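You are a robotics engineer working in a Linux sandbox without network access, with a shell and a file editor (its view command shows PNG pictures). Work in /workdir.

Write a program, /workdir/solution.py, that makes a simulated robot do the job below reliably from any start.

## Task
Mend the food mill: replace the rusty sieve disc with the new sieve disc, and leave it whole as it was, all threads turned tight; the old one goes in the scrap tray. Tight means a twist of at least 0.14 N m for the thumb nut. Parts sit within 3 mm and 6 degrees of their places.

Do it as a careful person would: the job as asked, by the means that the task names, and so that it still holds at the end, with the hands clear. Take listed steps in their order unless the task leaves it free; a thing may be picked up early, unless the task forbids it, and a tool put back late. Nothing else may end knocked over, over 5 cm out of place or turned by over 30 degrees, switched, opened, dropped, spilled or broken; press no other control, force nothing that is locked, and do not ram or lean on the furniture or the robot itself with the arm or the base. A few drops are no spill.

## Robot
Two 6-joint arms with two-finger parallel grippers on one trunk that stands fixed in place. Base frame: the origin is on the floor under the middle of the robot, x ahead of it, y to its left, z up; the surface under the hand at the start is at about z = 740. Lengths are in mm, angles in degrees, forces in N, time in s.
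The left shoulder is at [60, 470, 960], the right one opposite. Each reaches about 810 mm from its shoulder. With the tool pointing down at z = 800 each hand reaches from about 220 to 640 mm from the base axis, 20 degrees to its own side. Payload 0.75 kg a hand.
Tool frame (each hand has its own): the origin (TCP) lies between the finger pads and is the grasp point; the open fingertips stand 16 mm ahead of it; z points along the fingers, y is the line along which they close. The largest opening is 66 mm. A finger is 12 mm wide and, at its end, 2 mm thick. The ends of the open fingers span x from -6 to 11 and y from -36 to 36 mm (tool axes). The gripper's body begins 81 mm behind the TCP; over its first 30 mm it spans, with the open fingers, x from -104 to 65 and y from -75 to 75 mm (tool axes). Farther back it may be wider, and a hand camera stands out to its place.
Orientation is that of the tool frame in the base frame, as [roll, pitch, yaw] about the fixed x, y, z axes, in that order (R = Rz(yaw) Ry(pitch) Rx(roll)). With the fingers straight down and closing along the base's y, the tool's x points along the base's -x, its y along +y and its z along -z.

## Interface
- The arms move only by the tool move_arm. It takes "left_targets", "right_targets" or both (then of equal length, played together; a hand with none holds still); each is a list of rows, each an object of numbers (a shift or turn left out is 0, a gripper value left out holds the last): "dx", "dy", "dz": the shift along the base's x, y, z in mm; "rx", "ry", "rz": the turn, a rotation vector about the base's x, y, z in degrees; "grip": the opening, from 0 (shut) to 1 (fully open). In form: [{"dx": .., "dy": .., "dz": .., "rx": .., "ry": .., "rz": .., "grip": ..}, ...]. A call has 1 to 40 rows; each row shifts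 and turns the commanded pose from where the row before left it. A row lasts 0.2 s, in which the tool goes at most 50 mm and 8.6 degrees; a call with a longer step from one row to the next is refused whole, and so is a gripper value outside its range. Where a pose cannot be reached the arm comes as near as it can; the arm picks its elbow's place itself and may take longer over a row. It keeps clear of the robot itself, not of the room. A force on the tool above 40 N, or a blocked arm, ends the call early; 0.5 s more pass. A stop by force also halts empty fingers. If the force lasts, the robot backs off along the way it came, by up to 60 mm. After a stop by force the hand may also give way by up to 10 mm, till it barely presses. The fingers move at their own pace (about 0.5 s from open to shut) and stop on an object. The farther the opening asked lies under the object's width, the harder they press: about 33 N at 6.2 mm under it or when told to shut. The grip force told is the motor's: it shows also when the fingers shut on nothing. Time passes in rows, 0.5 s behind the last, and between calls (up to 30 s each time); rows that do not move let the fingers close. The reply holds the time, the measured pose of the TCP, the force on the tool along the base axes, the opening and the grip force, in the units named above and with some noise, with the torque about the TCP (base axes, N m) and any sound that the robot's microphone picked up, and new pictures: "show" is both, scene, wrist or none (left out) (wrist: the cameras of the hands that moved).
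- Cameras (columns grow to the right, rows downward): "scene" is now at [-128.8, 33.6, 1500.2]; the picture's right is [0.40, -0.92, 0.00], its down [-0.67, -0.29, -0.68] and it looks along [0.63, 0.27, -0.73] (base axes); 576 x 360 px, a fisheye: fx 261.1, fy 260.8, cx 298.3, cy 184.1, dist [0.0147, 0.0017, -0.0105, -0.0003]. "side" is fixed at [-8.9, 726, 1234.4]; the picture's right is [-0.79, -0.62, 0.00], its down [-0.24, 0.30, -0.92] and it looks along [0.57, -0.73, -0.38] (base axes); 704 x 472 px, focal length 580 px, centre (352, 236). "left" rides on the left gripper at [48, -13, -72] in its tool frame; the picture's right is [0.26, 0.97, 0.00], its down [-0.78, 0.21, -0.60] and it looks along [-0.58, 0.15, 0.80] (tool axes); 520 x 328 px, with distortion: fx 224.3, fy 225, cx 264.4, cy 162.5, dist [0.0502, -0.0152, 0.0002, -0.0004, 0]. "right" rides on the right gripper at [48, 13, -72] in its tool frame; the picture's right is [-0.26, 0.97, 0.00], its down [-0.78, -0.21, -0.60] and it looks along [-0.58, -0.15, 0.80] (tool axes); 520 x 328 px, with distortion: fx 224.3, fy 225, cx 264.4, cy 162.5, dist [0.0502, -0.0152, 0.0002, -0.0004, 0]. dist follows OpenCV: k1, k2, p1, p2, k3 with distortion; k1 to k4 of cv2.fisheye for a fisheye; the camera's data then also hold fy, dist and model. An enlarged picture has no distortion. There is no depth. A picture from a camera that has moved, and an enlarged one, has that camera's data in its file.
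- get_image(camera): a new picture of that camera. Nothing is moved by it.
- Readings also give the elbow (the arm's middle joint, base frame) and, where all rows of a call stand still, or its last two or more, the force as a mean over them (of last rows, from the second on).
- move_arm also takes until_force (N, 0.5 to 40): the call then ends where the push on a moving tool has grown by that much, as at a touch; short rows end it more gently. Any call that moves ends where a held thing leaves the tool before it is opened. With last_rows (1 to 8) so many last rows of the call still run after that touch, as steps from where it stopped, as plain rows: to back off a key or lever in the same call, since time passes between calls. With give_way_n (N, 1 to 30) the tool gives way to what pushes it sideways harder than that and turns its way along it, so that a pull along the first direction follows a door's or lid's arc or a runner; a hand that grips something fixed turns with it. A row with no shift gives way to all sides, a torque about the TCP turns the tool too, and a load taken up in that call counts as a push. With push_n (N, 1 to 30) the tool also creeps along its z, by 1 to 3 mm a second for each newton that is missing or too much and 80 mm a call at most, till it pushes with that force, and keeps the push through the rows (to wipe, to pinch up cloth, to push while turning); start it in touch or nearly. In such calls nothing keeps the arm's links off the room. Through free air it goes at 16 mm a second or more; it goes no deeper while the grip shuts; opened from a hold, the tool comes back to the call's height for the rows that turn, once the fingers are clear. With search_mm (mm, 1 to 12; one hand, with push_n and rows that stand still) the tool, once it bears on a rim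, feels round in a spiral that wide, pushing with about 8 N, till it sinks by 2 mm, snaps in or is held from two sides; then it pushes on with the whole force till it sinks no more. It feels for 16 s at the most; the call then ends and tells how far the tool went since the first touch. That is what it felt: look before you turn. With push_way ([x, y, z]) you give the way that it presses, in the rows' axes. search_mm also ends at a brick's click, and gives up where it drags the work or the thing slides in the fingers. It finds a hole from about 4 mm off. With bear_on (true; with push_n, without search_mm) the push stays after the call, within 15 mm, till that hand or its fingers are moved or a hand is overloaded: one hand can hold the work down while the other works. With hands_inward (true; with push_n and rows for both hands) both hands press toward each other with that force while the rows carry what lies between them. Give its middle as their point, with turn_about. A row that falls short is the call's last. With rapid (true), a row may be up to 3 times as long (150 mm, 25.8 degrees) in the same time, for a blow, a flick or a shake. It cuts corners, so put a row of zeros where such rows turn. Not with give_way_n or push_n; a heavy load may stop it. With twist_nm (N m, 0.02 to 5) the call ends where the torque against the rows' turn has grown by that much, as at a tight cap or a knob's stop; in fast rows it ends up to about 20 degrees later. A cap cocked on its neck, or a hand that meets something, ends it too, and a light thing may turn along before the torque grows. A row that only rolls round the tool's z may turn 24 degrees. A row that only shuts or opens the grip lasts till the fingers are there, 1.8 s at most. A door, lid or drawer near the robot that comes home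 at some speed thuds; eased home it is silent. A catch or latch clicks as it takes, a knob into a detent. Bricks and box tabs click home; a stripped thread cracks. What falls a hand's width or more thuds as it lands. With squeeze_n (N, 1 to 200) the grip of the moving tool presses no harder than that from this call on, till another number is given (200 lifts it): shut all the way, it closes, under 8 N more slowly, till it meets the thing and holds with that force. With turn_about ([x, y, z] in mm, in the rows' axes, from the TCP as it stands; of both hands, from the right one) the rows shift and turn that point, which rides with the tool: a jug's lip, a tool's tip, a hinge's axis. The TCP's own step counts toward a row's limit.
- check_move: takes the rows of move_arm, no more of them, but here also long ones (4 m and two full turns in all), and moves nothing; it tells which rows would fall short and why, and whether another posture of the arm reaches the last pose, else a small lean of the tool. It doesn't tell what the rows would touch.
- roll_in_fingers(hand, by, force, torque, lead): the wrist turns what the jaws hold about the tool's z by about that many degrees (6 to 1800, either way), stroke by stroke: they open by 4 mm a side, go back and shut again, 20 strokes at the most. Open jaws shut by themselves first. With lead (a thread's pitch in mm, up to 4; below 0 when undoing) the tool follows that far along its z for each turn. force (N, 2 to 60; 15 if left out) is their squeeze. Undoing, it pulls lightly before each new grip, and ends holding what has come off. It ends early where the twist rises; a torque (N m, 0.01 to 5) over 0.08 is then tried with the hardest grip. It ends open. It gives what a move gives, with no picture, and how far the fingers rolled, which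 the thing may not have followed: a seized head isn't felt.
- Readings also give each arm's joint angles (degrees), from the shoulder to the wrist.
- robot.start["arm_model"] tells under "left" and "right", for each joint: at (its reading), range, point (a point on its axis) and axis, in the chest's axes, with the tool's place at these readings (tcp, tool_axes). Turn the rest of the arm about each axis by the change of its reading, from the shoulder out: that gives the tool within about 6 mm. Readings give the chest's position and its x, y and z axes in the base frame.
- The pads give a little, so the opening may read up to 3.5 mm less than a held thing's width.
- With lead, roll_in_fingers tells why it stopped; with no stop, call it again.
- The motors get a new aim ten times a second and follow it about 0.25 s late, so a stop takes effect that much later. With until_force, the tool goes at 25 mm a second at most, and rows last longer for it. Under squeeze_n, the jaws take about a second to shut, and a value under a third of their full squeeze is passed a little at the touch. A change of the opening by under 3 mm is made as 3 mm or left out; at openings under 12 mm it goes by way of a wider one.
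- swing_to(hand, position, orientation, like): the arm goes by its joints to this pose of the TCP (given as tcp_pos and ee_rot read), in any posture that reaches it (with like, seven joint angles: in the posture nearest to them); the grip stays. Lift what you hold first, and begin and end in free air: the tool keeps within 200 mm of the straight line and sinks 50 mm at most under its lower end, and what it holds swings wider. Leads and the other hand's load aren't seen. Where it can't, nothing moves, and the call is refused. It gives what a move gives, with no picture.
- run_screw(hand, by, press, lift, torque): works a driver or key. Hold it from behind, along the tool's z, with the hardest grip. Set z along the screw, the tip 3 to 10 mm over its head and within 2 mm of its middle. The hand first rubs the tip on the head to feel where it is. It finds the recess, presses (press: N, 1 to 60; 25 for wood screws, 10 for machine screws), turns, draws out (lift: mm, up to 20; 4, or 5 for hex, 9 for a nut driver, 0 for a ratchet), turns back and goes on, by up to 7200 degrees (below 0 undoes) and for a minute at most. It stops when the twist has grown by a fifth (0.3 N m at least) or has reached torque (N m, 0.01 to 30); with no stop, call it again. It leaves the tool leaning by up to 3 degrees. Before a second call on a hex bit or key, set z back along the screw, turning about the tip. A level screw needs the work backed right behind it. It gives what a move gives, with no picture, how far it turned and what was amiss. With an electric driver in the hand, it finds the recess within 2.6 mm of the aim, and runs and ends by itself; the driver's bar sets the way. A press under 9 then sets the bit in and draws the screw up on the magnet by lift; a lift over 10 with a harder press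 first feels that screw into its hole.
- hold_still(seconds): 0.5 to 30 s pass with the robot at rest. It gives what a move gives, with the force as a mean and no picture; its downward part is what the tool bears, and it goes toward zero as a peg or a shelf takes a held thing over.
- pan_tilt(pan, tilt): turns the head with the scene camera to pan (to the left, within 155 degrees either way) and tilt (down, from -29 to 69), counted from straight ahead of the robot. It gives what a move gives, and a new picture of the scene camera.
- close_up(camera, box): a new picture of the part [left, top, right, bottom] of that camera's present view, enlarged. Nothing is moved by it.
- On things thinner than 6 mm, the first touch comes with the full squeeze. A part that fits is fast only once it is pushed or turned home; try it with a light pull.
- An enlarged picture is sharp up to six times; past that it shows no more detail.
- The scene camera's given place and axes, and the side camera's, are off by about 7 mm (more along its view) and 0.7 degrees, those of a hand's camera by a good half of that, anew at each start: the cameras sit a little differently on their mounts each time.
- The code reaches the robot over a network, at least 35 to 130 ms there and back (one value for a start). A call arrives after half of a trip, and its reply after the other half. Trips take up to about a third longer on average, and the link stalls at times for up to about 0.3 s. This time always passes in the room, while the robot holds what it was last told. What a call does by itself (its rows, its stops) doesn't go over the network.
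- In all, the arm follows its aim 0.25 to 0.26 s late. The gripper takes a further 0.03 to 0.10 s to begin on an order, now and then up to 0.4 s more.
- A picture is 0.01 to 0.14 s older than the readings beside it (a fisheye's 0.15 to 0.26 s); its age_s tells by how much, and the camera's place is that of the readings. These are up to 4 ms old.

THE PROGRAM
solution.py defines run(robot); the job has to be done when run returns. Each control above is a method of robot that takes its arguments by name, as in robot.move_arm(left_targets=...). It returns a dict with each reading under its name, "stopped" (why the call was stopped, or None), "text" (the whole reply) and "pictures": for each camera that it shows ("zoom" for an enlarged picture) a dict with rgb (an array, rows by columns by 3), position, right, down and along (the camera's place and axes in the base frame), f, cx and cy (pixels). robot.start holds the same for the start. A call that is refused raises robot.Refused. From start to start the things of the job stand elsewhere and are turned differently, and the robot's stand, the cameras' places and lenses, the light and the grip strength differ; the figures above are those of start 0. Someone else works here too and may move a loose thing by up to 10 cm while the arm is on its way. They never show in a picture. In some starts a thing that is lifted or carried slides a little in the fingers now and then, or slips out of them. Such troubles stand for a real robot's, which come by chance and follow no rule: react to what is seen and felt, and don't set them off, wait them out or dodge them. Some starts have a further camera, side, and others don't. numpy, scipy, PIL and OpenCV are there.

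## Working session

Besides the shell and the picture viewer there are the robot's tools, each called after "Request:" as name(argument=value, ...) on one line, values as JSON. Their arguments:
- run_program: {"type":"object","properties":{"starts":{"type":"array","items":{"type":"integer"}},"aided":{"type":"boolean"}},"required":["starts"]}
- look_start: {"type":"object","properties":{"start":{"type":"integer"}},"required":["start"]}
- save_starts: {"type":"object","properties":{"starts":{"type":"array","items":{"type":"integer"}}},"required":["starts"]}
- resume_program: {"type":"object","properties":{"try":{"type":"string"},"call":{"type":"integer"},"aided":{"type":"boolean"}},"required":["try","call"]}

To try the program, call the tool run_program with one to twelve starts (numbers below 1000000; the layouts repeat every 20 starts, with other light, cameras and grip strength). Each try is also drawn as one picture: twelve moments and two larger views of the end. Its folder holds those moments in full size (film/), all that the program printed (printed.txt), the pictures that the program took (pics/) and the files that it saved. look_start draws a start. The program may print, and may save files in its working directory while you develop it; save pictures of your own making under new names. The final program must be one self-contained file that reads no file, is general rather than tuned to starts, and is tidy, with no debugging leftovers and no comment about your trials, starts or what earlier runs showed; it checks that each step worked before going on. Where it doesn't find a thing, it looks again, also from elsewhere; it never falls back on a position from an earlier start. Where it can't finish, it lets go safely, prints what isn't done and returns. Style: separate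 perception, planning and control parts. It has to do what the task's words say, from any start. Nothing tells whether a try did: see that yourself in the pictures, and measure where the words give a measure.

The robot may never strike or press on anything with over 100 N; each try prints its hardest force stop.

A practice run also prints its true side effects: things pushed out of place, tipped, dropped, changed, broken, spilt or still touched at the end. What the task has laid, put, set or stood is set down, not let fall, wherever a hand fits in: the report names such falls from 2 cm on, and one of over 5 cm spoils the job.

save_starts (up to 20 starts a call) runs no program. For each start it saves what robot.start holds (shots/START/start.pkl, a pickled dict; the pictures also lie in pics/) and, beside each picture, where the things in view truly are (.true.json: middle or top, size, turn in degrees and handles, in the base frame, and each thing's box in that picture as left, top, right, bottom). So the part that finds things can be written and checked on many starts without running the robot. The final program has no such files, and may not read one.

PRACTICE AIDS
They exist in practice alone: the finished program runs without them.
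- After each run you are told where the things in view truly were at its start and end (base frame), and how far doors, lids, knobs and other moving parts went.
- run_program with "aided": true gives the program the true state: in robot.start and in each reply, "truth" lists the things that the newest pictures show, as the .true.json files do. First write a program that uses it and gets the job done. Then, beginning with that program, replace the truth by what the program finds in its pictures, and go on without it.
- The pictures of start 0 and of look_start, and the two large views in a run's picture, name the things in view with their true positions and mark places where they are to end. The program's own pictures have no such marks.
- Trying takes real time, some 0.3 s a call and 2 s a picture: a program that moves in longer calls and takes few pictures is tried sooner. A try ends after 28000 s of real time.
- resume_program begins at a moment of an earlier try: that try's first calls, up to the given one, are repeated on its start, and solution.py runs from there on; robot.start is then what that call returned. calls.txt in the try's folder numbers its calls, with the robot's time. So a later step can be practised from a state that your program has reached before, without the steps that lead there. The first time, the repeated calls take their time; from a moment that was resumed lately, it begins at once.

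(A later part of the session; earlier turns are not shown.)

View /tmp/m.png

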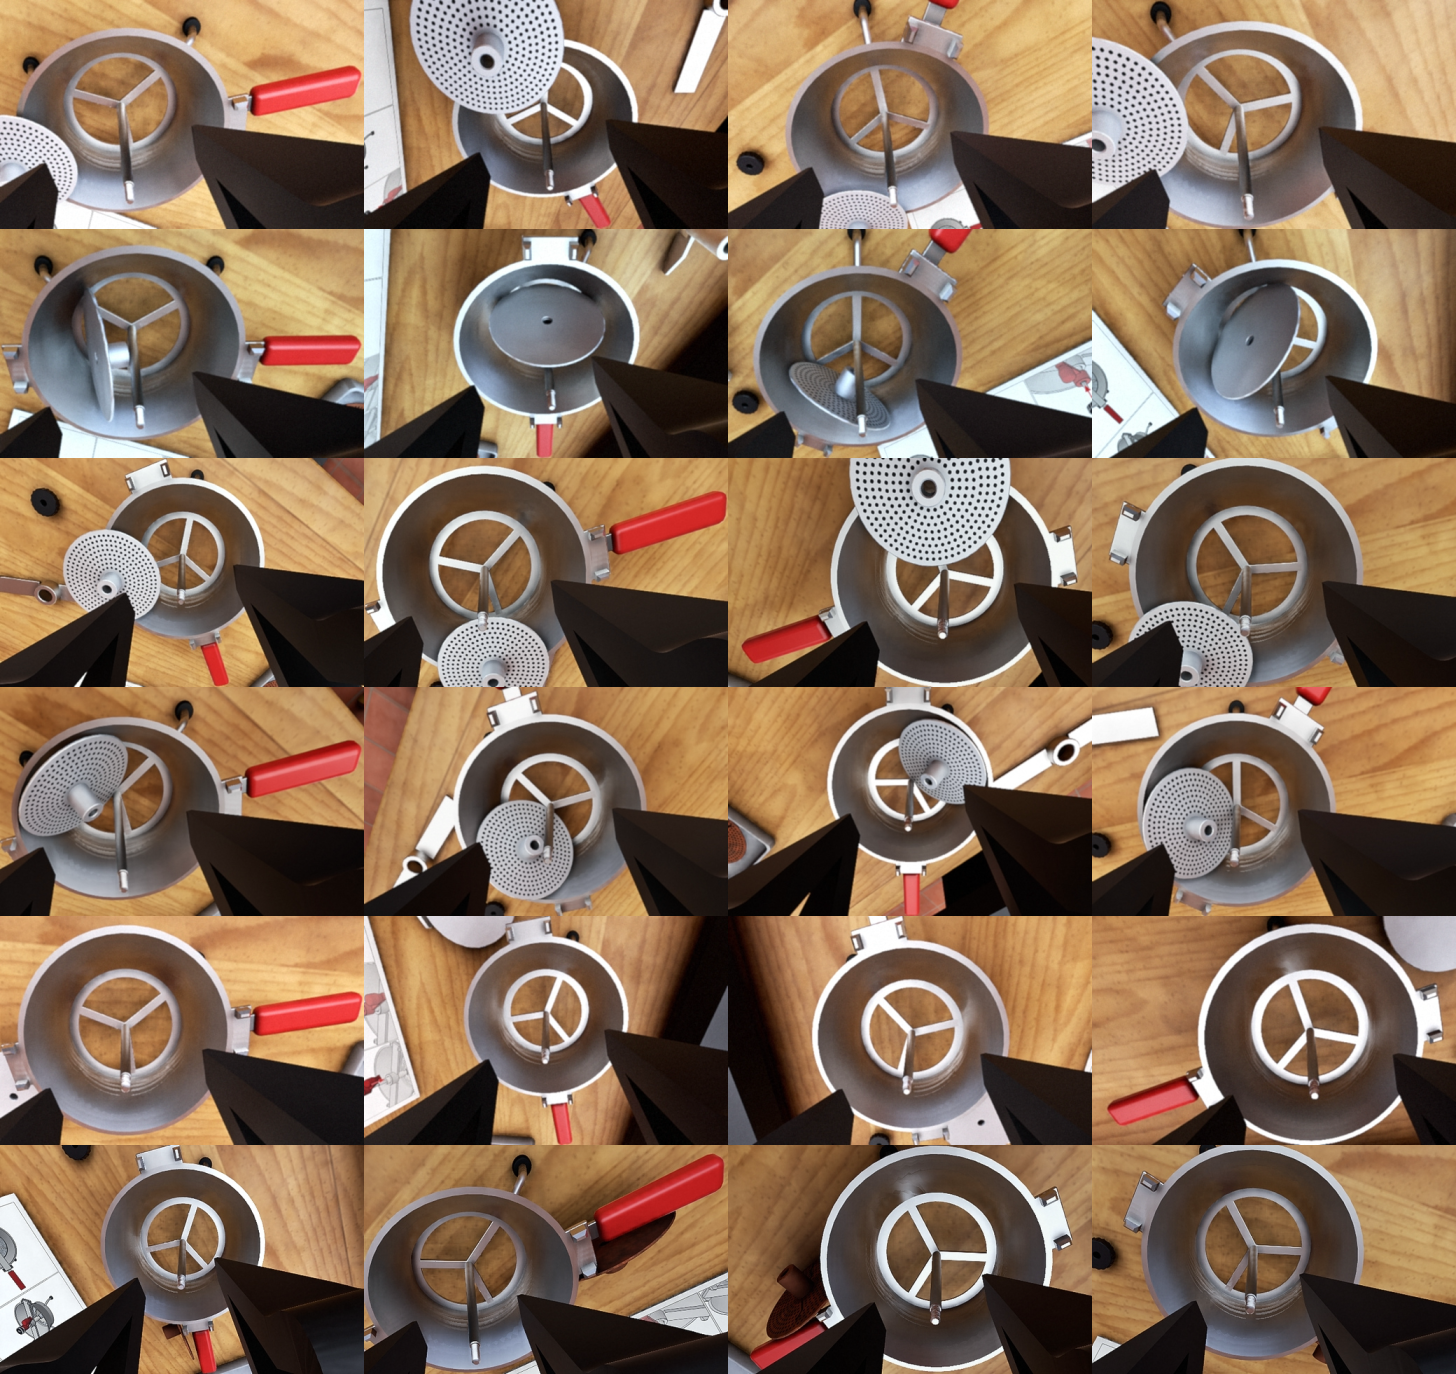

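```bash
cd /workdir; wc -l src/*.py; cat src/d_fit.py
```

```text
   246 src/a_geom.py
   248 src/b_shape.py
   222 src/c_view.py
   481 src/d_fit.py
   327 src/e_plan.py
   225 src/f_arm.py
    63 src/g_team.py
   179 src/h_eyes.py
   150 src/i_hand.py
   135 src/j_nut.py
   223 src/k_job.py
    13 src/l_run.py
  2512 total


# =============================================================================
# Perception: fitting shapes to the edges in pictures
# =============================================================================

def freedom(shift, yaw=0.0, height=0.0, lean=0.0):
    """The steps (rows of shift and turn) by which a thing may lie off a guess."""
    steps = np.diag([shift, shift, height, lean, lean, yaw]).astype(float)
    return steps[steps.any(1)]


def play(part, at, shifts, turns, pivot):
    """Steps made of some shifts, and of turns about a point; a round part shows no turn about its axis."""
    turns = np.vstack([turns, 0.8 * np.linalg.norm(turns[0]) * at[:3, 2]]) if part.period else np.array(turns)
    return np.vstack([np.c_[shifts, np.zeros((3, 3))], np.c_[np.radians(np.cross(turns, at[:3, 3] - pivot)), turns]])


def slips(part, tool):
    """The steps by which a part may have slid between the pads."""
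    x, y, z = tool[:3, :3].T
    return play(part, part.pose, [6 * x, y, 6 * z], [12 * y, 2 * np.cross(y, part.pose[:3, 2])], carry(tool, PAD))


def wobble(part, at, shift, angle):
    """The steps by which a fallen part may lie off a guess."""
    return play(part, at, shift * np.eye(3), angle * at[:3, :2].T, carry(at, part.middle))


def edge_tensor(view):
    """For each pixel, the products of the colour gradients: xx, xy and yy."""
    if view.tensor is None:
        levels = cv2.GaussianBlur(np.log(view.rgb.astype(np.float32) + 20), (0, 0), 0.9)
        levels -= 0.4 * levels.mean(2, keepdims=True)
        x, y = (cv2.Sobel(levels, cv2.CV_32F, *order) / 8 for order in ((1, 0), (0, 1)))
        view.tensor = np.dstack([(x * x).sum(2), (x * y).sum(2), (y * y).sum(2)])
    return view.tensor


def in_sight(view, points, others):
    """Which of these points a view shows, past some shapes at their poses and past the hands."""
    seen = view.inside(view.project(points), 2)
    covers = [(other, place, -0.1) for other, place in others] + [(*body, 0.5) for body in view.hands]
    for other, place, margin in covers:
        back = inverse(place)
        seen[seen] = ~other.hides(carry(back, view.eye), carry(back, points[seen]), margin)
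    return seen


def seen_edges(shape, at, view, others):
    """The shape's edge points that a view shows, as Shape.edges gives them, in base axes."""
    points, across, along, lengths = shape.edges(carry(inverse(at), view.eye))
    points, across, along = carry(at, points), across @ at[:3, :3].T, along @ at[:3, :3].T
    seen = in_sight(view, points, others) & (lengths > 0.1)
    return points[seen], across[seen], along[seen], lengths[seen]


def edge_peaks(view, points, across, along, reach, count):
    """The strongest edges of a picture that run like the model's: their offsets in mm, and strengths."""
    pixels = view.project(points)
    stride, tangent = (10 * (view.project(points + 0.1 * way) - pixels) for way in (across, along))
    tangent = unit(tangent)
    step = 0.7 / np.median(np.linalg.norm(stride, axis=1))
    offsets = np.arange(-int(reach / step) - 3, int(reach / step) + 4) * step
    lines = pixels[:, None] + offsets[:, None] * stride[:, None]
    xx, xy, yy = sum(sample(edge_tensor(view), lines + k * tangent[:, None])
                     for k in (-1.5, 0, 1.5)).transpose(2, 0, 1) / 3
    tx, ty = tangent[:, :1], tangent[:, 1:]
    askew = np.maximum(xx * tx * tx + 2 * xy * tx * ty + yy * ty * ty, 0)
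    level = np.sqrt(np.maximum(xx + yy - askew, 0))
    before, here, after = level[:, :-2], level[:, 1:-1], level[:, 2:]
    clear = np.maximum(level - 1.3 * np.sqrt(askew), 0)[:, 1:-1] * ((here > before) & (here >= after))
    best = np.argsort(-clear, 1)[:, :count]
    places = offsets[1:-1] + step * 0.5 * (after - before) / np.maximum(2 * here - before - after, 1e-9)
    places, clear = (np.take_along_axis(values, best, 1) for values in (places, clear))
    places, clear = (np.pad(values, ((0, 0), (0, count - best.shape[1]))) for values in (places, clear))
    return np.where(clear > 0, places, 0), clear / (clear + 0.025)


class Match:
    """A shape's edges at one pose, with the pictures' edges near each."""

    def __init__(self, shape, at, views, steps, others, reach=None):
        slopes, blur, weights, offsets, strengths = ([] for _ in range(5))
        for view in views:
            points, across, along, lengths = seen_edges(shape, at, view, others)
            if len(points) < 5:
                continue
            slopes.append(np.c_[across, np.radians(np.cross(points - at[:3, 3], across))] @ steps.T)
            far = reach or np.percentile(np.linalg.norm(slopes[-1], axis=1), 90) + 1
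            blur.append(np.hypot(0.35, 0.6 / view.scale(points)))
            weights.append(lengths / blur[-1] ** 2)
            found = edge_peaks(view, points, across, along, far, 4 if reach else 12)
            offsets.append(found[0])
            strengths.append(found[1])
        self.empty = not slopes
        if slopes:
            self.slopes, self.blur, self.weights, self.offsets, self.strengths = (
                np.concatenate(values) for values in (slopes, blur, weights, offsets, strengths))
            self.weights *= 24 / (self.weights @ self.blur ** 2)

    def nearness(self, moves, blur):
        """How well each peak lies on its model edge after these moves, and the gaps."""
        gaps = self.offsets - moves[..., None]
        return self.strengths * np.exp(-0.5 * (gaps / blur[:, None]) ** 2), gaps

    def support(self, amounts):
        """The share of the edges that the pictures confirm."""
        return self.nearness(amounts @ self.slopes.T, self.blur)[0].max(-1) @ self.weights / self.weights.sum()

    def improve(self, amounts, blur, taken=0.0):
        """One step toward the peaks, for rows of amounts of the free steps beyond those taken."""
        nearness, gaps = self.nearness(amounts @ self.slopes.T, np.hypot(self.blur, blur))
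        nearness *= self.strengths
        gaps = (nearness ** 2 * gaps).sum(-1) / ((nearness ** 2).sum(-1) + 1e-12)
        weighed = (nearness.max(-1) * self.weights)[..., None] * self.slopes
        normal = weighed.transpose(0, 2, 1) @ self.slopes + 2 * np.eye(self.slopes.shape[1])
        pull = (weighed * gaps[..., None]).sum(1) - 2 * (amounts + taken)
        return amounts + np.linalg.solve(normal, pull[..., None])[..., 0]

    def guesses(self, count):
        """The most promising amounts of the free steps, from a search over all their range."""
        sizes = np.sqrt(self.weights @ self.slopes ** 2 / self.weights.sum())
        blur = 0.4
        while np.prod(2 * np.round(sizes / blur / 1.5) + 1) > 12000:
            blur *= 1.15
        ranges = [np.linspace(-1, 1, 2 * n + 1) * min(n, 1) for n in np.round(sizes / blur / 1.5).astype(int)]
        grid = np.stack(np.meshgrid(*ranges), -1).reshape(-1, len(sizes))
        half = int(np.abs(self.offsets).max() / blur * 2) + 4
        table = self.nearness(np.arange(-half, half + 1)[:, None] * blur / 2, np.hypot(self.blur, blur))[0].max(-1)
        table = (table - table.mean(0)).astype(np.float32)
        columns = np.arange(len(self.weights))
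        scores = np.concatenate([
            table[np.clip(np.rint(part @ self.slopes.T * (2 / blur)).astype(int) + half, 0, 2 * half), columns]
            @ self.weights for part in np.array_split(grid, len(grid) // 500 + 1)])
        found = grid[np.argsort(-scores)[:40]]
        for share in (1, 1, 0.5, 0.5, 0, 0, 0):
            found = self.improve(found, share * blur)
        chosen = []
        for amounts in found[np.argsort(-self.support(found))]:
            if all(np.linalg.norm((amounts - other) * sizes) > 1.0 for other in chosen):
                chosen.append(amounts)
        return chosen[:count]


def fit(shape, guess, views, steps, others=(), tries=2):
    """The pose near a guess at which a shape fits the pictures best, and its support."""
    match = Match(shape, guess, views, steps, others)
    best = guess, 0.0
    for taken in [] if match.empty else match.guesses(tries):
        at, support = displaced(guess, taken @ steps), 0.0
        for blur in (0.5, 0.0):
            near = Match(shape, at, views, steps, others, reach=2.5)
            if near.empty:
                break
            amounts = np.zeros((1, len(steps)))
            for _ in range(6):
                amounts = near.improve(amounts, blur, taken)
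            taken = taken + amounts[0]
            at, support = displaced(at, amounts[0] @ steps), near.support(amounts)[0]
        if support > best[1]:
            best = at, support
    return best


def scan(thing, view, rests, spots, spacing, count):
    """The poses, of all rests at all spots, at which a thing's outline best frames its colour."""
    blur = 0.4 * spacing * view.scale(spots.mean(0))
    tinted, filled = (cv2.GaussianBlur(colour_mask(view, colour).astype(np.float32), (0, 0), blur)
                      for colour in (thing.colour, "any"))
    mask = (tinted + filled) / 2
    tiles = np.unique(spots[:, :2] // 160, axis=0, return_inverse=True)[1].ravel()
    found = []
    for tile in (spots[tiles == index] for index in range(tiles.max() + 1)):
        middle = tile.mean(0)
        for rest in rests:
            core = carry(rest, (0, 0, 0.45 * thing.height)) + tile[None]
            likely = tile[sample(tinted, view.project(core))[0] > 0.15]
            if not len(likely):
                continue
            at = shifted(rest, middle)
            eye = carry(inverse(at), view.eye)
            points, across, _, lengths = thing.shape.edges(eye)
            outer = ~thing.shape.hides(eye, eye + 2 * (points + 0.7 * spacing * across - eye))
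            sums = np.cumsum(lengths * outer)
            picks = np.searchsorted(sums, (np.arange(48) + 0.5) / 48 * sums[-1])
            inside, outside = (
                sample(mask, view.project(carry(at, points[picks] + way * spacing * across[picks])
                                          + (likely - middle)[:, None])).mean(1) for way in (-0.7, 0.7))
            found.append(((inside - outside).max(), shifted(rest, likely[(inside - outside).argmax()])))
    found.sort(key=lambda entry: -entry[0])
    chosen = []
    for score, at in found:
        if score > max(0.15, 0.5 * found[0][0]) and len(chosen) < count and not any(
                alike(thing, at, other, 3 * spacing, 20) for other in chosen):
            chosen.append(at)
    return chosen


class Cloud:
    """The space in and over the bowl, and how much each cell of it shows a colour from all sides."""

    SPACING, LOW, HIGH, EMPTY = 3.0, np.array([-120, -120, 30]), np.array([120, 120, 171]), -0.6

    def __init__(self, colour, views, bowl, others):
        self.bowl, self.cells = bowl, lattice(self.LOW, self.HIGH, self.SPACING)
        self.size = ((self.HIGH - self.LOW) / self.SPACING).astype(int) + 1
        points, heights = carry(bowl, self.cells), self.cells[:, 2]
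        tints = np.array([sample(tint(view, colour), view.project(points).reshape(self.size[0], -1, 2)).ravel()
                          for view in views])
        free = np.linalg.norm(self.cells[:, :2], axis=1) < np.where(heights > RIM, 115, inner_radius(heights))
        likely = free & ((tints > 0).sum(0) >= 2)
        seen = np.array([in_sight(view, points[likely], others) for view in views])
        votes = np.minimum(tints, 1.5 * tints)[:, likely] * seen
        self.evidence = np.full(len(points), self.EMPTY)
        self.evidence[likely] = np.maximum(votes.sum(0) / (seen.sum(0) + 1), self.EMPTY)

    def poses(self, part, count):
        """Poses at which a part fills the coloured space, best first; found by a random search."""
        chance, random = np.maximum(self.evidence, 0) ** 2, np.random.default_rng(0)
        if np.count_nonzero(chance) < 20:
            return []
        core, shell = (random.choice(points, 100) - part.middle for points in (part.core, part.shape.layer(-5, -2.5)))

        def score(turns, places):
            points = np.vstack([core, shell]) @ turns.transpose(0, 2, 1) + places[:, None]
            cells = np.clip(np.rint((points - self.LOW) / self.SPACING).astype(int), 0, self.size - 1)
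            values = self.evidence.reshape(self.size)[tuple(cells.transpose(2, 0, 1))]
            return values[:, :100].mean(1) - 0.4 * values[:, 100:].mean(1)

        turns = Rotation.from_quat(random.normal(size=(20000, 4))).as_matrix()
        places = (random.choice(self.cells, len(turns), p=chance / chance.sum())
                  - np.einsum("nij,nj->ni", turns, random.choice(core, len(turns))))
        keep = np.argsort(-score(turns, places))[:600]
        turns, places, scores = turns[keep], places[keep], score(turns[keep], places[keep])
        for size in np.geomspace(1, 0.2, 50):
            new_turns = Rotation.from_rotvec(random.normal(0, 0.25 * size, places.shape)).as_matrix() @ turns
            new_places = places + random.normal(0, 4 * size, places.shape)
            new_scores = score(new_turns, new_places)
            better = new_scores > scores
            turns[better], places[better], scores[better] = new_turns[better], new_places[better], new_scores[better]
        chosen = []
        for i in np.argsort(-scores):
            at = self.bowl @ pose(places[i], turns[i]) @ pose(-part.middle)
            if len(chosen) < count and not any(alike(part, at, other, 8, 20) for other in chosen):
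                chosen.append(at)
        return chosen


def every_way_up(part, guesses):
    """Poses of a round part at the first few places of some guesses, with its axis in all directions."""
    spots = []
    for spot in (carry(at, part.middle) for at in guesses):
        if all(np.linalg.norm(spot - other) > 12 for other in spots):
            spots.append(spot)
    return [pose(spot, turn((0, 0, azimuth)) @ turn((0, lean, 0))) @ pose(-part.middle)
            for spot in spots[:3] for lean in range(0, 181, 30)
            for azimuth in np.linspace(0, 360, int(1 + 11 * np.sin(np.radians(lean))), endpoint=False)]


def lowered_to(part, at, height):
    """A pose moved up or down till the part's lowest corner is at a height."""
    return raised(at, height - carry(at, part.shape.corners)[:, 2].min())


def propped(disc, bowl):
    """Poses in which a disc stands on its rim and leans on the bowl's outside, hub out or in."""
    space, poses = Space([bowl.placed]), []
    for azimuth, lean in itertools.product(range(0, 360, 8), (72, 252)):
        tries = (lowered_to(disc, bowl.pose @ upright(0, 0, 0, azimuth) @ pose((far, 0, 0), turn((0, lean, 0))), BENCH)
                 for far in range(102, 135, 3))
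        poses += itertools.islice((at for at in tries if space.room([(disc.shape, at)], 3, 0) > -1), 1)
    return poses


def fit_fallen(part, guesses, views, others):
    """The best fit of a fallen part from some rough guesses, and its support; it lies on something, not in it."""
    space, found = Space(others), [(at, 0.0) for at in guesses]
    for shift, angle in ((8, 16), (4, 10), (2, 5)):
        found = [max(fit(part.shape, at, views, wobble(part, at, shift, angle), others, 1 + (shift < 8)),
                     (at, support), key=lambda entry: entry[1]) for at, support in found]
        borne = [entry for entry in found if -4 - shift < space.room([(part.shape, entry[0])], 8) < shift / 2 + 1.5]
        found = sorted(borne, key=lambda entry: -entry[1])[:5]
    return found[0] if found else (None, 0.0)


def alike(thing, first, second, shift, angle):
    """Whether two poses of a thing differ by less than this, its symmetry aside."""
    between = inverse(first) @ second
    twist = abs(wrap(yaw_of(between), thing.period)) if thing.period else 0.0
    return np.linalg.norm(between[:3, 3]) < shift and max(lean_of(between), twist) < angle


def nearest_alike(thing, at, former):
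    """Of the poses that look like this one, that which is turned least from a former one."""
    twist = yaw_of(inverse(at) @ former)
    return at @ upright(0, 0, 0, twist - wrap(twist, thing.period) if thing.period else twist)


def grid(low, high, spacing, height=BENCH):
    xs, ys = (np.arange(a, b + 1e-6, spacing) for a, b in zip(low[:2], high[:2]))
    return np.stack(np.meshgrid(xs, ys, [height]), -1).reshape(-1, 3)


def rests_of(thing):
    """The ways in which a thing can lie on the bench, as poses at the origin; upright first."""
    if not thing.seat:
        return [np.eye(4)]
    corners = thing.shape.corners
    hulls = [ConvexHull(solid.corners) for solid in thing.shape.solids]
    centre = np.average([hull.points.mean(0) for hull in hulls], axis=0, weights=[hull.volume for hull in hulls])
    hull, rests = ConvexHull(corners), [np.eye(4)]
    for plane in hull.equations:
        face = corners[np.abs(corners @ plane[:3] + plane[3]) < 0.8]
        rotation = Rotation.align_vectors([-UP], [plane[:3]])[0].as_matrix()
        rim = cv2.convexHull((face @ rotation.T)[:, :2].astype(np.float32))
        stable = cv2.pointPolygonTest(rim, tuple((rotation @ centre)[:2]), True) > -1
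        if stable and not any(same_rest(thing, rotation[2], rest[2, :3]) for rest in rests):
            rests.append(pose(-plane[3] * UP, rotation))
    return rests


def same_rest(thing, first, second):
    """Whether two ways up, in a thing's frame, are about the same but for its symmetry."""
    twist = azimuth_of(first) - azimuth_of(second)
    return first @ turn((0, 0, twist - (wrap(twist, thing.period) if thing.period else 0))) @ second > np.cos(0.3)


class Scene:
    """What is known of the things on the bench."""

    def __init__(self):
        self.bowl = Thing("food mill", bowl_shape(), "any", 360)
        self.bowl.core = Shape(HANDLE).layer(0.5, np.inf)
        self.tray = Thing("scrap tray", tray_shape(), "steel", 90)
        self.leaflet = Thing("leaflet", leaflet_shape(), "steel", 360)
        self.old = Thing("rusty disc", disc_shape(), "rust", 0, seat=33, grip=15, width=20.2)
        self.new = Thing("new disc", disc_shape(), "steel", 0, seat=33, grip=15, width=20.2)
        self.paddle = Thing("paddle", paddle_shape(), "steel", 120, seat=37, grip=66, width=18.2,
                            holds=[(0, 0, 78), (0, 0, 52)], bore=22.7)
        self.bridge = Thing("bridge", bridge_shape(), "any", 180, seat=92, grip=12.5, width=31.9,
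                            holds=[(0, 0, 16.5), (0, 0, 8)], passes=(125, 103))
        self.crank = Thing("crank", crank_shape(), "red", 360, seat=125, grip=12.5, width=23.6,
                           holds=[(0, 0, 8), KNOB])
        self.nut = Thing("thumb nut", nut_shape(), "black", 0, seat=146, grip=11.5, width=29.9,
                         holds=[(0, 0, 8)], rest=6, passes=(TIP,))
        self.discs = [self.old, self.new]
        self.parts = [*self.discs, self.paddle, self.bridge, self.crank, self.nut]
        self.things = [self.bowl, self.tray, self.leaflet, *self.parts]

    def placed(self, *left_out):
        return [thing.placed for thing in self.things if thing.pose is not None and thing not in left_out]

    def seat(self, part):
        return self.bowl.pose @ upright(0, 0, part.seat, part.yaw_in_mill)

    def carried_by(self, thing):
        return [part for part in self.parts if (part.in_mill or part.astray) and thing is self.bowl]

    def covered(self, thing, points, eye):
        """Which of these points the mill or the leaflet hides from an eye that looks for a thing."""
        hidden = np.zeros(len(points), bool)
        for other in (self.bowl, self.leaflet):
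            if other is not thing and other.pose is not None:
                back = inverse(other.pose)
                hidden |= other.shape.hides(carry(back, eye), carry(back, points), 3)
        return hidden

    def evident(self, thing, at, views):
        """From 0 to 1, how well the views show a part, or the mill's red handle, in its colour at a pose."""
        if thing.core is None:
            return 1.0
        points, colour = carry(at, thing.core[::len(thing.core) // 300 + 1]), thing.colour if thing.seat else "red"
        shares = [(sample(colour_mask(view, colour).astype(np.uint8), view.project(points)[None], False)[0]
                   * in_sight(view, points, self.placed(thing))).mean() for view in views]
        return min(max(shares) / 0.4, 1.0)

    def put(self, thing, at):
        """Takes a thing to be at a pose; the mill takes its parts along."""
        if thing.pose is not None:
            at = nearest_alike(thing, at, thing.pose)
        for part in self.carried_by(thing):
            part.pose = at @ inverse(thing.pose) @ part.pose
        thing.pose = at

    def refit(self, thing, views, steps, least=0.33):
        """Fits a thing anew, round its known pose; False if the pictures don't confirm it."""
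        at, support = fit(thing.shape, thing.pose, views, steps, self.placed(thing))
        if support >= least:
            self.put(thing, at)
        return support >= least

    def anchor(self, view):
        """Shifts a view so that it sees the mill just where that is known to be."""
        steps = np.c_[3 * view.pose[:3, :2].T, np.zeros((2, 3))]
        at, support = fit(*self.bowl.placed, [view], steps, self.placed(self.bowl), tries=1)
        if support > 0.4:
            view.pose = shifted(view.pose, (self.bowl.pose - at)[:3, 3])

    def follow_mill(self, views, shift):
        """Fits the mill anew, and makes the views agree on it; a view in which it is covered tells nothing."""
        views = [view for view in views if len(seen_edges(*self.bowl.placed, view, self.placed(self.bowl))[0]) > 10]
        if views and not any(self.refit(self.bowl, [view], freedom(shift, shift / 2 + 1)) for view in views):
            raise Lost(self.bowl)
        if len(views) > 1:
            for view in views:
                self.anchor(view)
            self.refit(self.bowl, views, freedom(1, 1))

    def sightings(self, thing, views, rests, low=(215, -700), high=(820, 510)):
        """The poses that a thing may have, by each of these views alone: best first, with their support."""
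        spacing = float(np.clip(thing.radius / 6, 3, 10))
        spots, found = grid(low, high, spacing), []
        for view, rest in itertools.product(views, rests):
            seen = spots[view.inside(view.project(spots), 10)]
            seen = seen[~self.covered(thing, seen + 0.4 * thing.height * UP, view.eye)]
            turns = [upright(0, 0, 0, yaw) @ rest
                     for yaw in np.arange(0, 360 if lean_of(rest) % 179 > 1 else max(thing.period, 1), 8)]
            for guess in scan(thing, view, turns, seen, spacing, 5 if rest is rests[0] else 3) if len(seen) else []:
                at, support = fit(thing.shape, guess, [view], freedom(1.3 * spacing, 6), self.placed(thing))
                found.append((at, support * self.evident(thing, at, [view])))
        others = Space(self.placed(thing, *self.carried_by(thing)))
        return sorted((entry for entry in found if others.room([(thing.shape, entry[0])], 5, 0) > -12),
                      key=lambda entry: -entry[1])

    def identify(self, thing, views):
        """The pose near its known one at which a thing fits some close views best, and its support."""
        origin, others = thing.pose[:3, 3], self.placed(thing)
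        reach = 35 + (thing.radius if thing.seat else 0)
        guesses = [at for at, _ in self.sightings(thing, views, rests_of(thing), origin - reach, origin + reach)[:8]]
        found = [fit(thing.shape, guess, views, freedom(3, 3, 3 * bool(thing.seat)), others) for guess in guesses]
        if thing.seat:
            flip = pose(thing.middle, turn((180, 0, 0))) @ pose(-thing.middle)
            at, support = fit_fallen(thing, guesses + [at @ flip for at in guesses if not thing.period], views, others)
            found += [(at, support - 0.04)] if support else []
        else:
            found.append(fit(*thing.placed, views, freedom(8, 5), others))
        return max(((at, support * self.evident(thing, at, views)) for at, support in found),
                   key=lambda entry: entry[1], default=(None, 0.0))

    def fit_on_spindle(self, part, views, heights=(0,)):
        """The pose on the spindle at which a part fits some views best, and its support."""
        guesses = [self.seat(part) @ upright(0, 0, height, yaw) for height in heights
                   for yaw in wrap(np.arange(0, max(part.period, 1), 15), part.period or 360)]
        return max((fit(part.shape, guess, views, freedom(1, 9, 2, 3), self.placed(part), 1)
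                    for guess in guesses), key=lambda entry: entry[1])

    def search_bowl(self, part, views):
        """Sees if a part is on the spindle, or else loose in or at the bowl; False if the views show neither."""
        needed = 0.22 if part.in_mill else 0.32
        threaded, support = self.fit_on_spindle(part, views, (0, 4, 8, 12))
        support *= self.evident(part, threaded, views)
        guesses = Cloud(part.colour, views, self.bowl.pose, self.placed(part)).poses(part, 30)
        guesses = every_way_up(part, guesses) if part.radius < 20 else guesses[:15]
        part.pose, loose_support = fit_fallen(part, guesses, views, self.placed(part))
        if part in self.discs and max(support, loose_support) < 0.36:
            guesses = [at for at in propped(part, self.bowl) if self.evident(part, at, views) > 0.7]
            part.pose, loose_support = fit_fallen(part, guesses, views, self.placed(part))
            loose_support *= loose_support and self.evident(part, part.pose, views)
        if loose_support < max(0.36, support + 0.04):
            part.pose = threaded if support > needed else None
        if part.pose is None:
            part.in_mill = False
            return False
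        shift, _, lean, _ = self.off_seat(part)
        part.in_mill = shift < 5 and lean < 20
        part.astray = not part.in_mill
        return True

    def off_seat(self, part):
        """A part's shift across the spindle, its height over its seat, its lean and its twist."""
        between = inverse(self.seat(part)) @ part.pose
        twist = wrap(yaw_of(between), part.period) if part.period else 0.0
        return np.linalg.norm(between[:2, 3]), between[2, 3], lean_of(between), twist

    def seated(self, part):
        """Whether a part lies as it should when it has been put on the spindle."""
        if not part.in_mill:
            return False
        shift, height, lean, twist = self.off_seat(part)
        return shift < 4 and height < part.rest + 2.5 and lean < 7 and (abs(twist) < 4 or part is self.crank)
```

```bash
cd /workdir; cat src/h_eyes.py src/k_job.py src/l_run.py
```

```text
# =============================================================================
# Looking: which pictures to take, and what to learn from them
# =============================================================================

class Eyes:
    """Takes pictures and keeps the scene up to date."""

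    STRIPS = [box((220, 800), (y - 260, y + 260), (BENCH, BENCH + 100)) for y in (-370, 0, 370)]
    BACK = box((560, 880), (-500, 400), (BENCH, BENCH + 290))       # the back of the bench, with what stands there

    def __init__(self, robot, team, scene):
        self.robot, self.team, self.scene = robot, team, scene

    def look(self, arm, points=None, margin=12.0):
        view, other = arm.look(points, margin), self.team.other(arm)
        view.hands += hand_at(other.tool, other.opening)
        return view

    def overviews(self, regions):
        """Enlarged pictures of some regions from the head, with the arms out of the way."""
        self.team.rest()
        lens = View(self.robot.pan_tilt(pan=0, tilt=52)["pictures"]["scene"])
        return [View(self.robot.close_up(camera="scene", box=box_round(lens, region, 0))["pictures"]["zoom"])
                for region in regions]

    def tour(self, middle):
        """Pictures of the bench from the hands, one after another, beginning near a point."""
        spots = grid((320, -520), (700, 360), 220)
        for spot in sorted(spots, key=lambda spot: np.linalg.norm(spot - middle)):
            for arm in self.team.nearest_first(spot):
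                options = viewpoints(arm.chain, self.team.things(), spot, 330, (65,))
                if options:
                    self.team.travel(arm, max(options, key=lambda option: option[0])[2])
                    yield [self.look(arm)]
                    break

    def survey(self):
        """Finds the things, calibrates the arms, and learns how the mill is put together."""
        scene = self.scene
        for arm in self.team.arms:
            arm.swing(resting_posture(arm.chain))
        back, *strips = self.overviews([self.BACK, *self.STRIPS])
        for thing, views, far in ((scene.bowl, strips, 820), (scene.leaflet, [back], 900),
                                  (scene.tray, strips, 820), (scene.new, strips, 820)):
            found = scene.sightings(thing, views, [np.eye(4)], high=(far, 510))
            if found and found[0][1] > 0.15:
                thing.pose = found[0][0]
        self.calibrate()
        views = self.confirm(scene.bowl)
        for part in (scene.bridge, scene.nut, scene.old, scene.crank, scene.paddle):
            part.in_mill, part.pose = True, scene.seat(part)
            if part in (scene.crank, scene.paddle):
                part.pose, _ = scene.fit_on_spindle(part, views)
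                part.yaw_in_mill = yaw_of(inverse(scene.bowl.pose) @ part.pose)
        for thing in (scene.new, scene.tray):
            self.confirm(thing)

    def calibrate(self):
        views = []
        for arm in self.team.arms:
            for q in calibration_postures(arm.chain, self.team.things()):
                self.team.travel(arm, q)
                views.append(arm.look())
            self.team.travel(arm, resting_posture(arm.chain))
        if calibrate({arm.side: arm.chain for arm in self.team.arms}, views) > 0.6:
            raise Trouble("the hands' cameras could not be calibrated")

    def circle(self, thing, count, elevations):
        """Pictures of a thing's place from several sides, by a hand that can get there.

        The first one shows what tells the thing: all of it, or the mill's handle.
        """
        middle = carry(thing.pose, (0, 0, thing.height / 2))
        telling = thing.outline if thing.core is None else carry(thing.pose, thing.core[::len(thing.core) // 40])
        for arm in self.team.nearest_first(middle):
            options = viewpoints(arm.chain, self.team.things(), middle, 190 + min(thing.radius, 100), elevations)
            options = [(comfort - 100 * self.scene.covered(thing, middle[None], eye)[0], azimuth_of(middle - eye), q)
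                       for comfort, eye, q in options]
            views, sides = [], []

            def merit(option):
                value, side, q = option
                if sides:
                    return value + 0.4 * min(90, *(abs(wrap(side - other)) for other in sides))
                return value + 40 * in_sight(arm.lens(q), telling, []).mean()

            while options and len(views) < count:
                _, side, q = max(options, key=merit)
                self.team.travel(arm, q)
                sides.append(side)
                views.append(self.look(arm, thing.outline, 40 * (thing.radius < 150)))
            if views:
                return views
        return []

    def inspect(self, thing, elevations=(40, 55, 70)):
        """Has a close look at a thing; gives the views if they show it near its pose."""
        if thing.pose is None:
            return None
        views = self.circle(thing, 2, elevations)
        at, support = self.scene.identify(thing, views)
        if support < (0.4 if thing.seat else 0.33):
            return None
        self.scene.put(thing, at)
        return views

    def peer(self, part):
        """Looks into the bowl from all sides for a part; gives the views if they show it."""
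        scene = self.scene
        part.in_mill = part.in_mill and scene.off_seat(part)[1] < part.gates[0] - 3
        part.pose, part.astray = scene.seat(part) if part.in_mill else None, False
        views = self.circle(scene.bowl, 4, (55, 70))
        scene.follow_mill(views, 8)
        if scene.paddle.in_mill:
            scene.paddle.pose, _ = scene.fit_on_spindle(scene.paddle, views)
        return views if scene.search_bowl(part, views) else None

    def find(self, thing):
        """Looks all over for a thing that isn't where it was; gives the views that show it, or None."""
        def follow_up(views):
            for guess, support in self.scene.sightings(thing, views, rests_of(thing))[:4]:
                if support > 0.2 and all(np.linalg.norm(guess[:3, 3] - spot) > 35 for spot in tried):
                    tried.append(guess[:3, 3])
                    self.scene.put(thing, guess)
                    confirmed = self.inspect(thing)
                    if confirmed:
                        return confirmed

        middle, tried = np.zeros(3) if thing.pose is None else thing.pose[:3, 3], []
        searches = [lambda: follow_up(self.overviews(self.STRIPS)), lambda: thing.seat and self.peer(thing)]
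        over_bowl = thing.seat and (thing.pose is None or self.scene.off_seat(thing)[0] < 130)
        for search in searches[::-1] if over_bowl else searches:
            views = search()
            if views:
                return views
        return next(filter(None, map(follow_up, self.tour(middle))), None)

    def confirm(self, thing, elevations=(40, 55, 70)):
        """Close views of a thing, wherever it now is."""
        views = self.inspect(thing, elevations) or self.find(thing)
        if not views:
            raise Trouble(f"the {thing.name} is nowhere to be seen")
        return views

    def post(self, worker):
        """Has the other arm watch the top of the mill, across the worker's line of sight; None if it can't."""
        watcher = self.team.other(worker)
        top = carry(self.scene.bowl.pose, (0, 0, 140))
        along = azimuth_of(top - worker.camera[:3, 3])

        def crossing(eye):
            return abs(np.sin(np.radians(azimuth_of(top - eye) - along)))

        x, y, depth = carry(inverse(watcher.camera), top)
        if 260 < depth < 400 and max(abs(x), abs(y + 0.25 * depth)) < 40 and crossing(watcher.camera[:3, 3]) > 0.7:
            return watcher
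        for distance in (310, 380):
            options = viewpoints(watcher.chain, self.team.things(), top, distance, (20, 28))
            for _, _, q in sorted(options, key=lambda option: -option[0] - 30 * crossing(option[1])):
                path = self.team.gap(watcher, q) > 35 and self.team.way(watcher, q)
                if path:
                    self.team.go(watcher, path)
                    return watcher

    def watch(self, watcher, *parts):
        """A picture of the mill's upper half and of these parts."""
        top = carry(self.scene.bowl.pose, box((-100, 100), (-70, 70), (RIM,)))
        return self.look(watcher, np.vstack([top, carry(self.scene.bowl.pose, [(0, 0, TIP + 10)]),
                                             *[part.outline for part in parts]]), 5)

    def check_grip(self, arm, views, share=1.0):
        """Sees how the held part sits in the fingers; False if the views don't show it there."""
        part = arm.load
        if not self.scene.refit(part, views, share * slips(part, arm.tool), least=0.28):
            return False
        arm.grasp = inverse(part.pose) @ arm.tool
        return True


# =============================================================================
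# The job
# =============================================================================

class Job:
    """The steps of mending the mill. What is due follows from where the things are."""

    MOST_STEPS = 70
    MOST_FAULTS = 4
    MOST_MISHAPS = 10
    MOST_REBUILDS = 2       # on account of a paddle that has crept round

    def __init__(self, robot):
        self.robot, self.scene = robot, Scene()
        self.team = Team(robot, self.scene)
        self.eyes = Eyes(robot, self.team, self.scene)
        self.handler = Handler(self.team, self.eyes, self.scene)
        self.driver = NutDriver(self.team, self.eyes, self.scene)
        self.surveyed = self.scrapped = self.checked = False
        self.rebuilds = 0

    def due(self):
        """The steps that are left, in their order: (words, function, arguments)."""
        scene = self.scene
        mended = self.scrapped and not scene.old.in_mill
        steps = [(not self.surveyed, "find the things", self.survey)]
        steps += [(thing.missing, f"find the {thing.name}", self.recover, thing) for thing in scene.things]
        steps += [(part.astray, f"take the {part.name} out of the bowl", self.rescue, part) for part in scene.parts]
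        steps += [(scene.old.in_mill and part.in_mill, f"take off the {part.name}", self.remove, part)
                  for part in scene.parts[:1:-1]]
        steps += [(not mended, "put the rusty disc in the scrap tray", self.scrap)]
        steps += [(not (mended and scene.seated(part)) or self.team.holder(part),
                   f"put on the {part.name}", self.install, part) for part in scene.parts[1:]]
        steps += [(not self.driver.tight, "turn the thumb nut tight", self.tighten),
                  (not self.checked, "check the mill", self.check)]
        return [step[1:] for step in steps if step[0]]

    def mend(self):
        """Does what is due until nothing is. What moves or slips is looked for and taken up again."""
        faults = 0
        for _ in range(self.MOST_STEPS):
            if not self.due():
                return self.team.rest()
            _, step, *things = self.due()[0]
            try:
                step(*things)
            except Lost as lost:
                lost.thing.missing = True
                lost.thing.mishaps += 3 if isinstance(lost, Stuck) else 1
                if lost.thing.mishaps > self.MOST_MISHAPS:
                    raise
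            except (Trouble, self.robot.Refused):
                faults += 1
                if faults == self.MOST_FAULTS:
                    raise
                self.empty_hands()
                for thing in (self.scene.bowl, *things):
                    thing.missing = self.surveyed
        raise Trouble("too much went wrong")

    def survey(self):
        self.eyes.survey()
        self.surveyed = True

    def take(self, part, choose):
        """The arm that holds a part; if none does, the one that a function chooses picks it up."""
        if self.team.holder(part):
            return self.team.holder(part)
        for _ in range(6):
            if lean_of(part.pose) < UPRIGHT:
                arm, grasp = choose(part)
                self.handler.pick(arm, part, grasp)
                return arm
            if not self.set_up(part):
                break
        raise Trouble(f"the {part.name} has fallen so that it can't be set up")

    def set_up(self, part):
        """Takes a fallen part out of the bowl, or turns it toward upright; False if no hand can."""
        arms = {arm.chain: arm for arm in self.team.nearest_first(part.pose[:3, 3]) if not arm.load}
        plan = righting(list(arms), self.scene, self.team.things(part), part)
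        if not plan:
            return False
        chain, at, grasp, place = plan
        self.handler.pick(arms[chain], part, grasp, inverse(part.pose) @ at)
        self.handler.put_down(arms[chain], place)
        if not self.eyes.inspect(part):
            raise Lost(part)
        return True

    def easiest(self, part, first=None):
        """An arm and a grasp for an upright part; with little room round the hand only if need be."""
        arms, space = sorted(self.team.arms, key=lambda arm: arm is not first), self.team.things(part)
        for needed, arm in itertools.product((2.0, 1.0, -SLACK), arms):
            options = grasps_for(arm.chain, space, part, standing(part), way_out(self.scene, part), needed)
            if options:
                return arm, options[0][1]
        raise Trouble(f"the {part.name} is out of reach")

    def for_seat(self, part, at):
        """An arm and a grasp that take a part at a pose and also seat it, or None."""
        for arm in self.team.arms:
            grasp = grasp_for_seat(arm.chain, self.team.things(part), self.scene, part, at)
            if grasp is not None:
                return arm, grasp

    def lay_aside(self, arm, near, suits=lambda at: True):
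        part = arm.load
        at = next(filter(suits, places_for(arm.chain, self.scene, self.team.things(), part, arm.grasp, near)), None)
        if at is None:
            raise Trouble(f"there is no room for the {part.name}")
        self.handler.put_down(arm, at)

    def remove(self, part):
        """Takes the topmost part off the spindle and lays it beside the mill."""
        if part is self.scene.nut:
            self.driver.unscrew()
        arm = self.take(part, lambda part: self.easiest(part, self.driver.arm if part is self.scene.nut else None))
        self.lay_aside(arm, self.scene.bowl.pose[:3, 3] + (0, 200 * np.sign(arm.chain.shoulder[1]), 0))

    def scrap(self):
        """Puts the rusty disc in the tray; it goes by way of the bench if it has to change hands."""
        scene, team, old = self.scene, self.team, self.scene.old
        bearer = team.nearest_first(scene.tray.pose[:3, 3])[0]
        arm = self.take(old, lambda part: self.easiest(part, bearer))
        space = team.things()
        value, at = max(((worth(arm.chain, space, old, at, arm.grasp, HOVER), at)
                         for at in alike_poses(old, raised(scene.tray.pose, TRAY_FLOOR))), key=lambda entry: entry[0])
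        if value < 0:
            other = team.other(arm)
            self.lay_aside(arm, MIDWAY, lambda at: np.linalg.norm((at[:3, 3] - other.chain.shoulder)[:2]) < 660
                           and grasps_for(other.chain, space, old, at, HOVER))
            return team.retire(arm)
        self.handler.put_down(arm, at, scene.tray)
        self.handler.locate(arm, old, 5)
        self.scrapped = np.abs(carry(inverse(scene.tray.pose), old.pose[:3, 3])).max() < 20

    def install(self, part):
        """Puts a part on the spindle; first somewhere else, if the hand that can take it can't seat it."""
        scene = self.scene
        if self.uncover(part):
            return
        arm = self.take(part, lambda part: self.for_seat(part, standing(part)) or self.easiest(part))
        value, at = best_seat(arm.chain, self.team.things(), scene, part, arm.grasp, -SLACK)
        if value < 0:
            return self.lay_aside(arm, MIDWAY, lambda at: self.for_seat(part, at))
        part.yaw_in_mill = yaw_of(inverse(scene.bowl.pose) @ at)
        self.handler.thread_on(arm)
        self.handler.withdraw(arm, part)
        self.handler.locate(arm, part, 3)

    def tighten(self):
        """Screws the nut on; one that doesn't get tight on its seat is taken off again."""
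        self.driver.screw_on()
        if not self.driver.tight:
            self.remove(self.scene.nut)

    def check(self):
        """Looks the mill over. A crank that the nut has dragged along is turned back, and the nut tried again."""
        scene = self.scene
        for _ in range(14):
            views = self.eyes.confirm(scene.bowl)
            scene.crank.pose, _ = scene.fit_on_spindle(scene.crank, views)
            twist = scene.off_seat(scene.crank)[3]
            if abs(twist) < 3:
                break
            self.driver.tight = False
            self.handler.swing_crank(twist)
        for part in (scene.bridge, scene.crank, scene.nut):
            if not scene.refit(part, views, freedom(1.5, 6, 0, 4), least=0.25):
                raise Lost(part)
        at, support = scene.fit_on_spindle(scene.paddle, views)
        if support > 0.3 and self.rebuilds < self.MOST_REBUILDS:
            scene.paddle.pose = at
            self.rebuilds += not scene.seated(scene.paddle)
        self.checked = self.driver.tight and all(map(scene.seated, scene.parts[1:]))

    def uncover(self, part):
        """Takes off the topmost part that lies over this one; False if there is none."""
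        above = [other for other in self.scene.parts if other.in_mill and other.seat > part.seat]
        if above:
            self.remove(above[-1])
        return bool(above)

    def recover(self, thing):
        """Finds a thing again. A part that is nowhere to be seen may lie in the bowl, under the others."""
        self.clear_hands()
        if not thing.seat:
            self.eyes.confirm(thing)
        elif not self.eyes.find(thing):
            thing.pose = None
            if not self.uncover(self.scene.old):
                raise Trouble(f"the {thing.name} is nowhere to be seen")
            return
        thing.missing = False

    def rescue(self, part):
        """Gets a part out of the bowl, or else takes off what is in the way."""
        if not self.set_up(part):
            part.missing = True
            if not self.uncover(self.scene.old):
                raise Trouble(f"the {part.name} has fallen so that it can't be taken")

    def clear_hands(self):
        """Takes the hands, with what they hold, away from whatever they are near."""
        for arm in self.team.arms:
            if self.team.things().room(arm.bodies(arm.tool)) < 15:
                arm.relax()
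                if arm.load:
                    self.handler.lift(arm)
                else:
                    arm.grip(max(arm.opening, self.scene.bridge.width + 10))
                    arm.follow(straight(arm.chain, arm.q, HOVER * UP))

    def empty_hands(self):
        """Sets down what the hands hold, and takes them away."""
        self.clear_hands()
        for arm in self.team.arms:
            if arm.load:
                self.lay_aside(arm, arm.tool[:3, 3])
        self.team.rest()


def run(robot):
    job = Job(robot)
    try:
        job.mend()
    except (Trouble, robot.Refused) as trouble:
        left = [words for words, *_ in job.due()] or ["take the hands to their rest"]
        print(f"Stopped: {trouble}. Not done: {'; '.join(left)}.")
        try:
            job.empty_hands()
        except (Trouble, robot.Refused) as further:
            print(f"The hands could not be cleared: {further}.")
```

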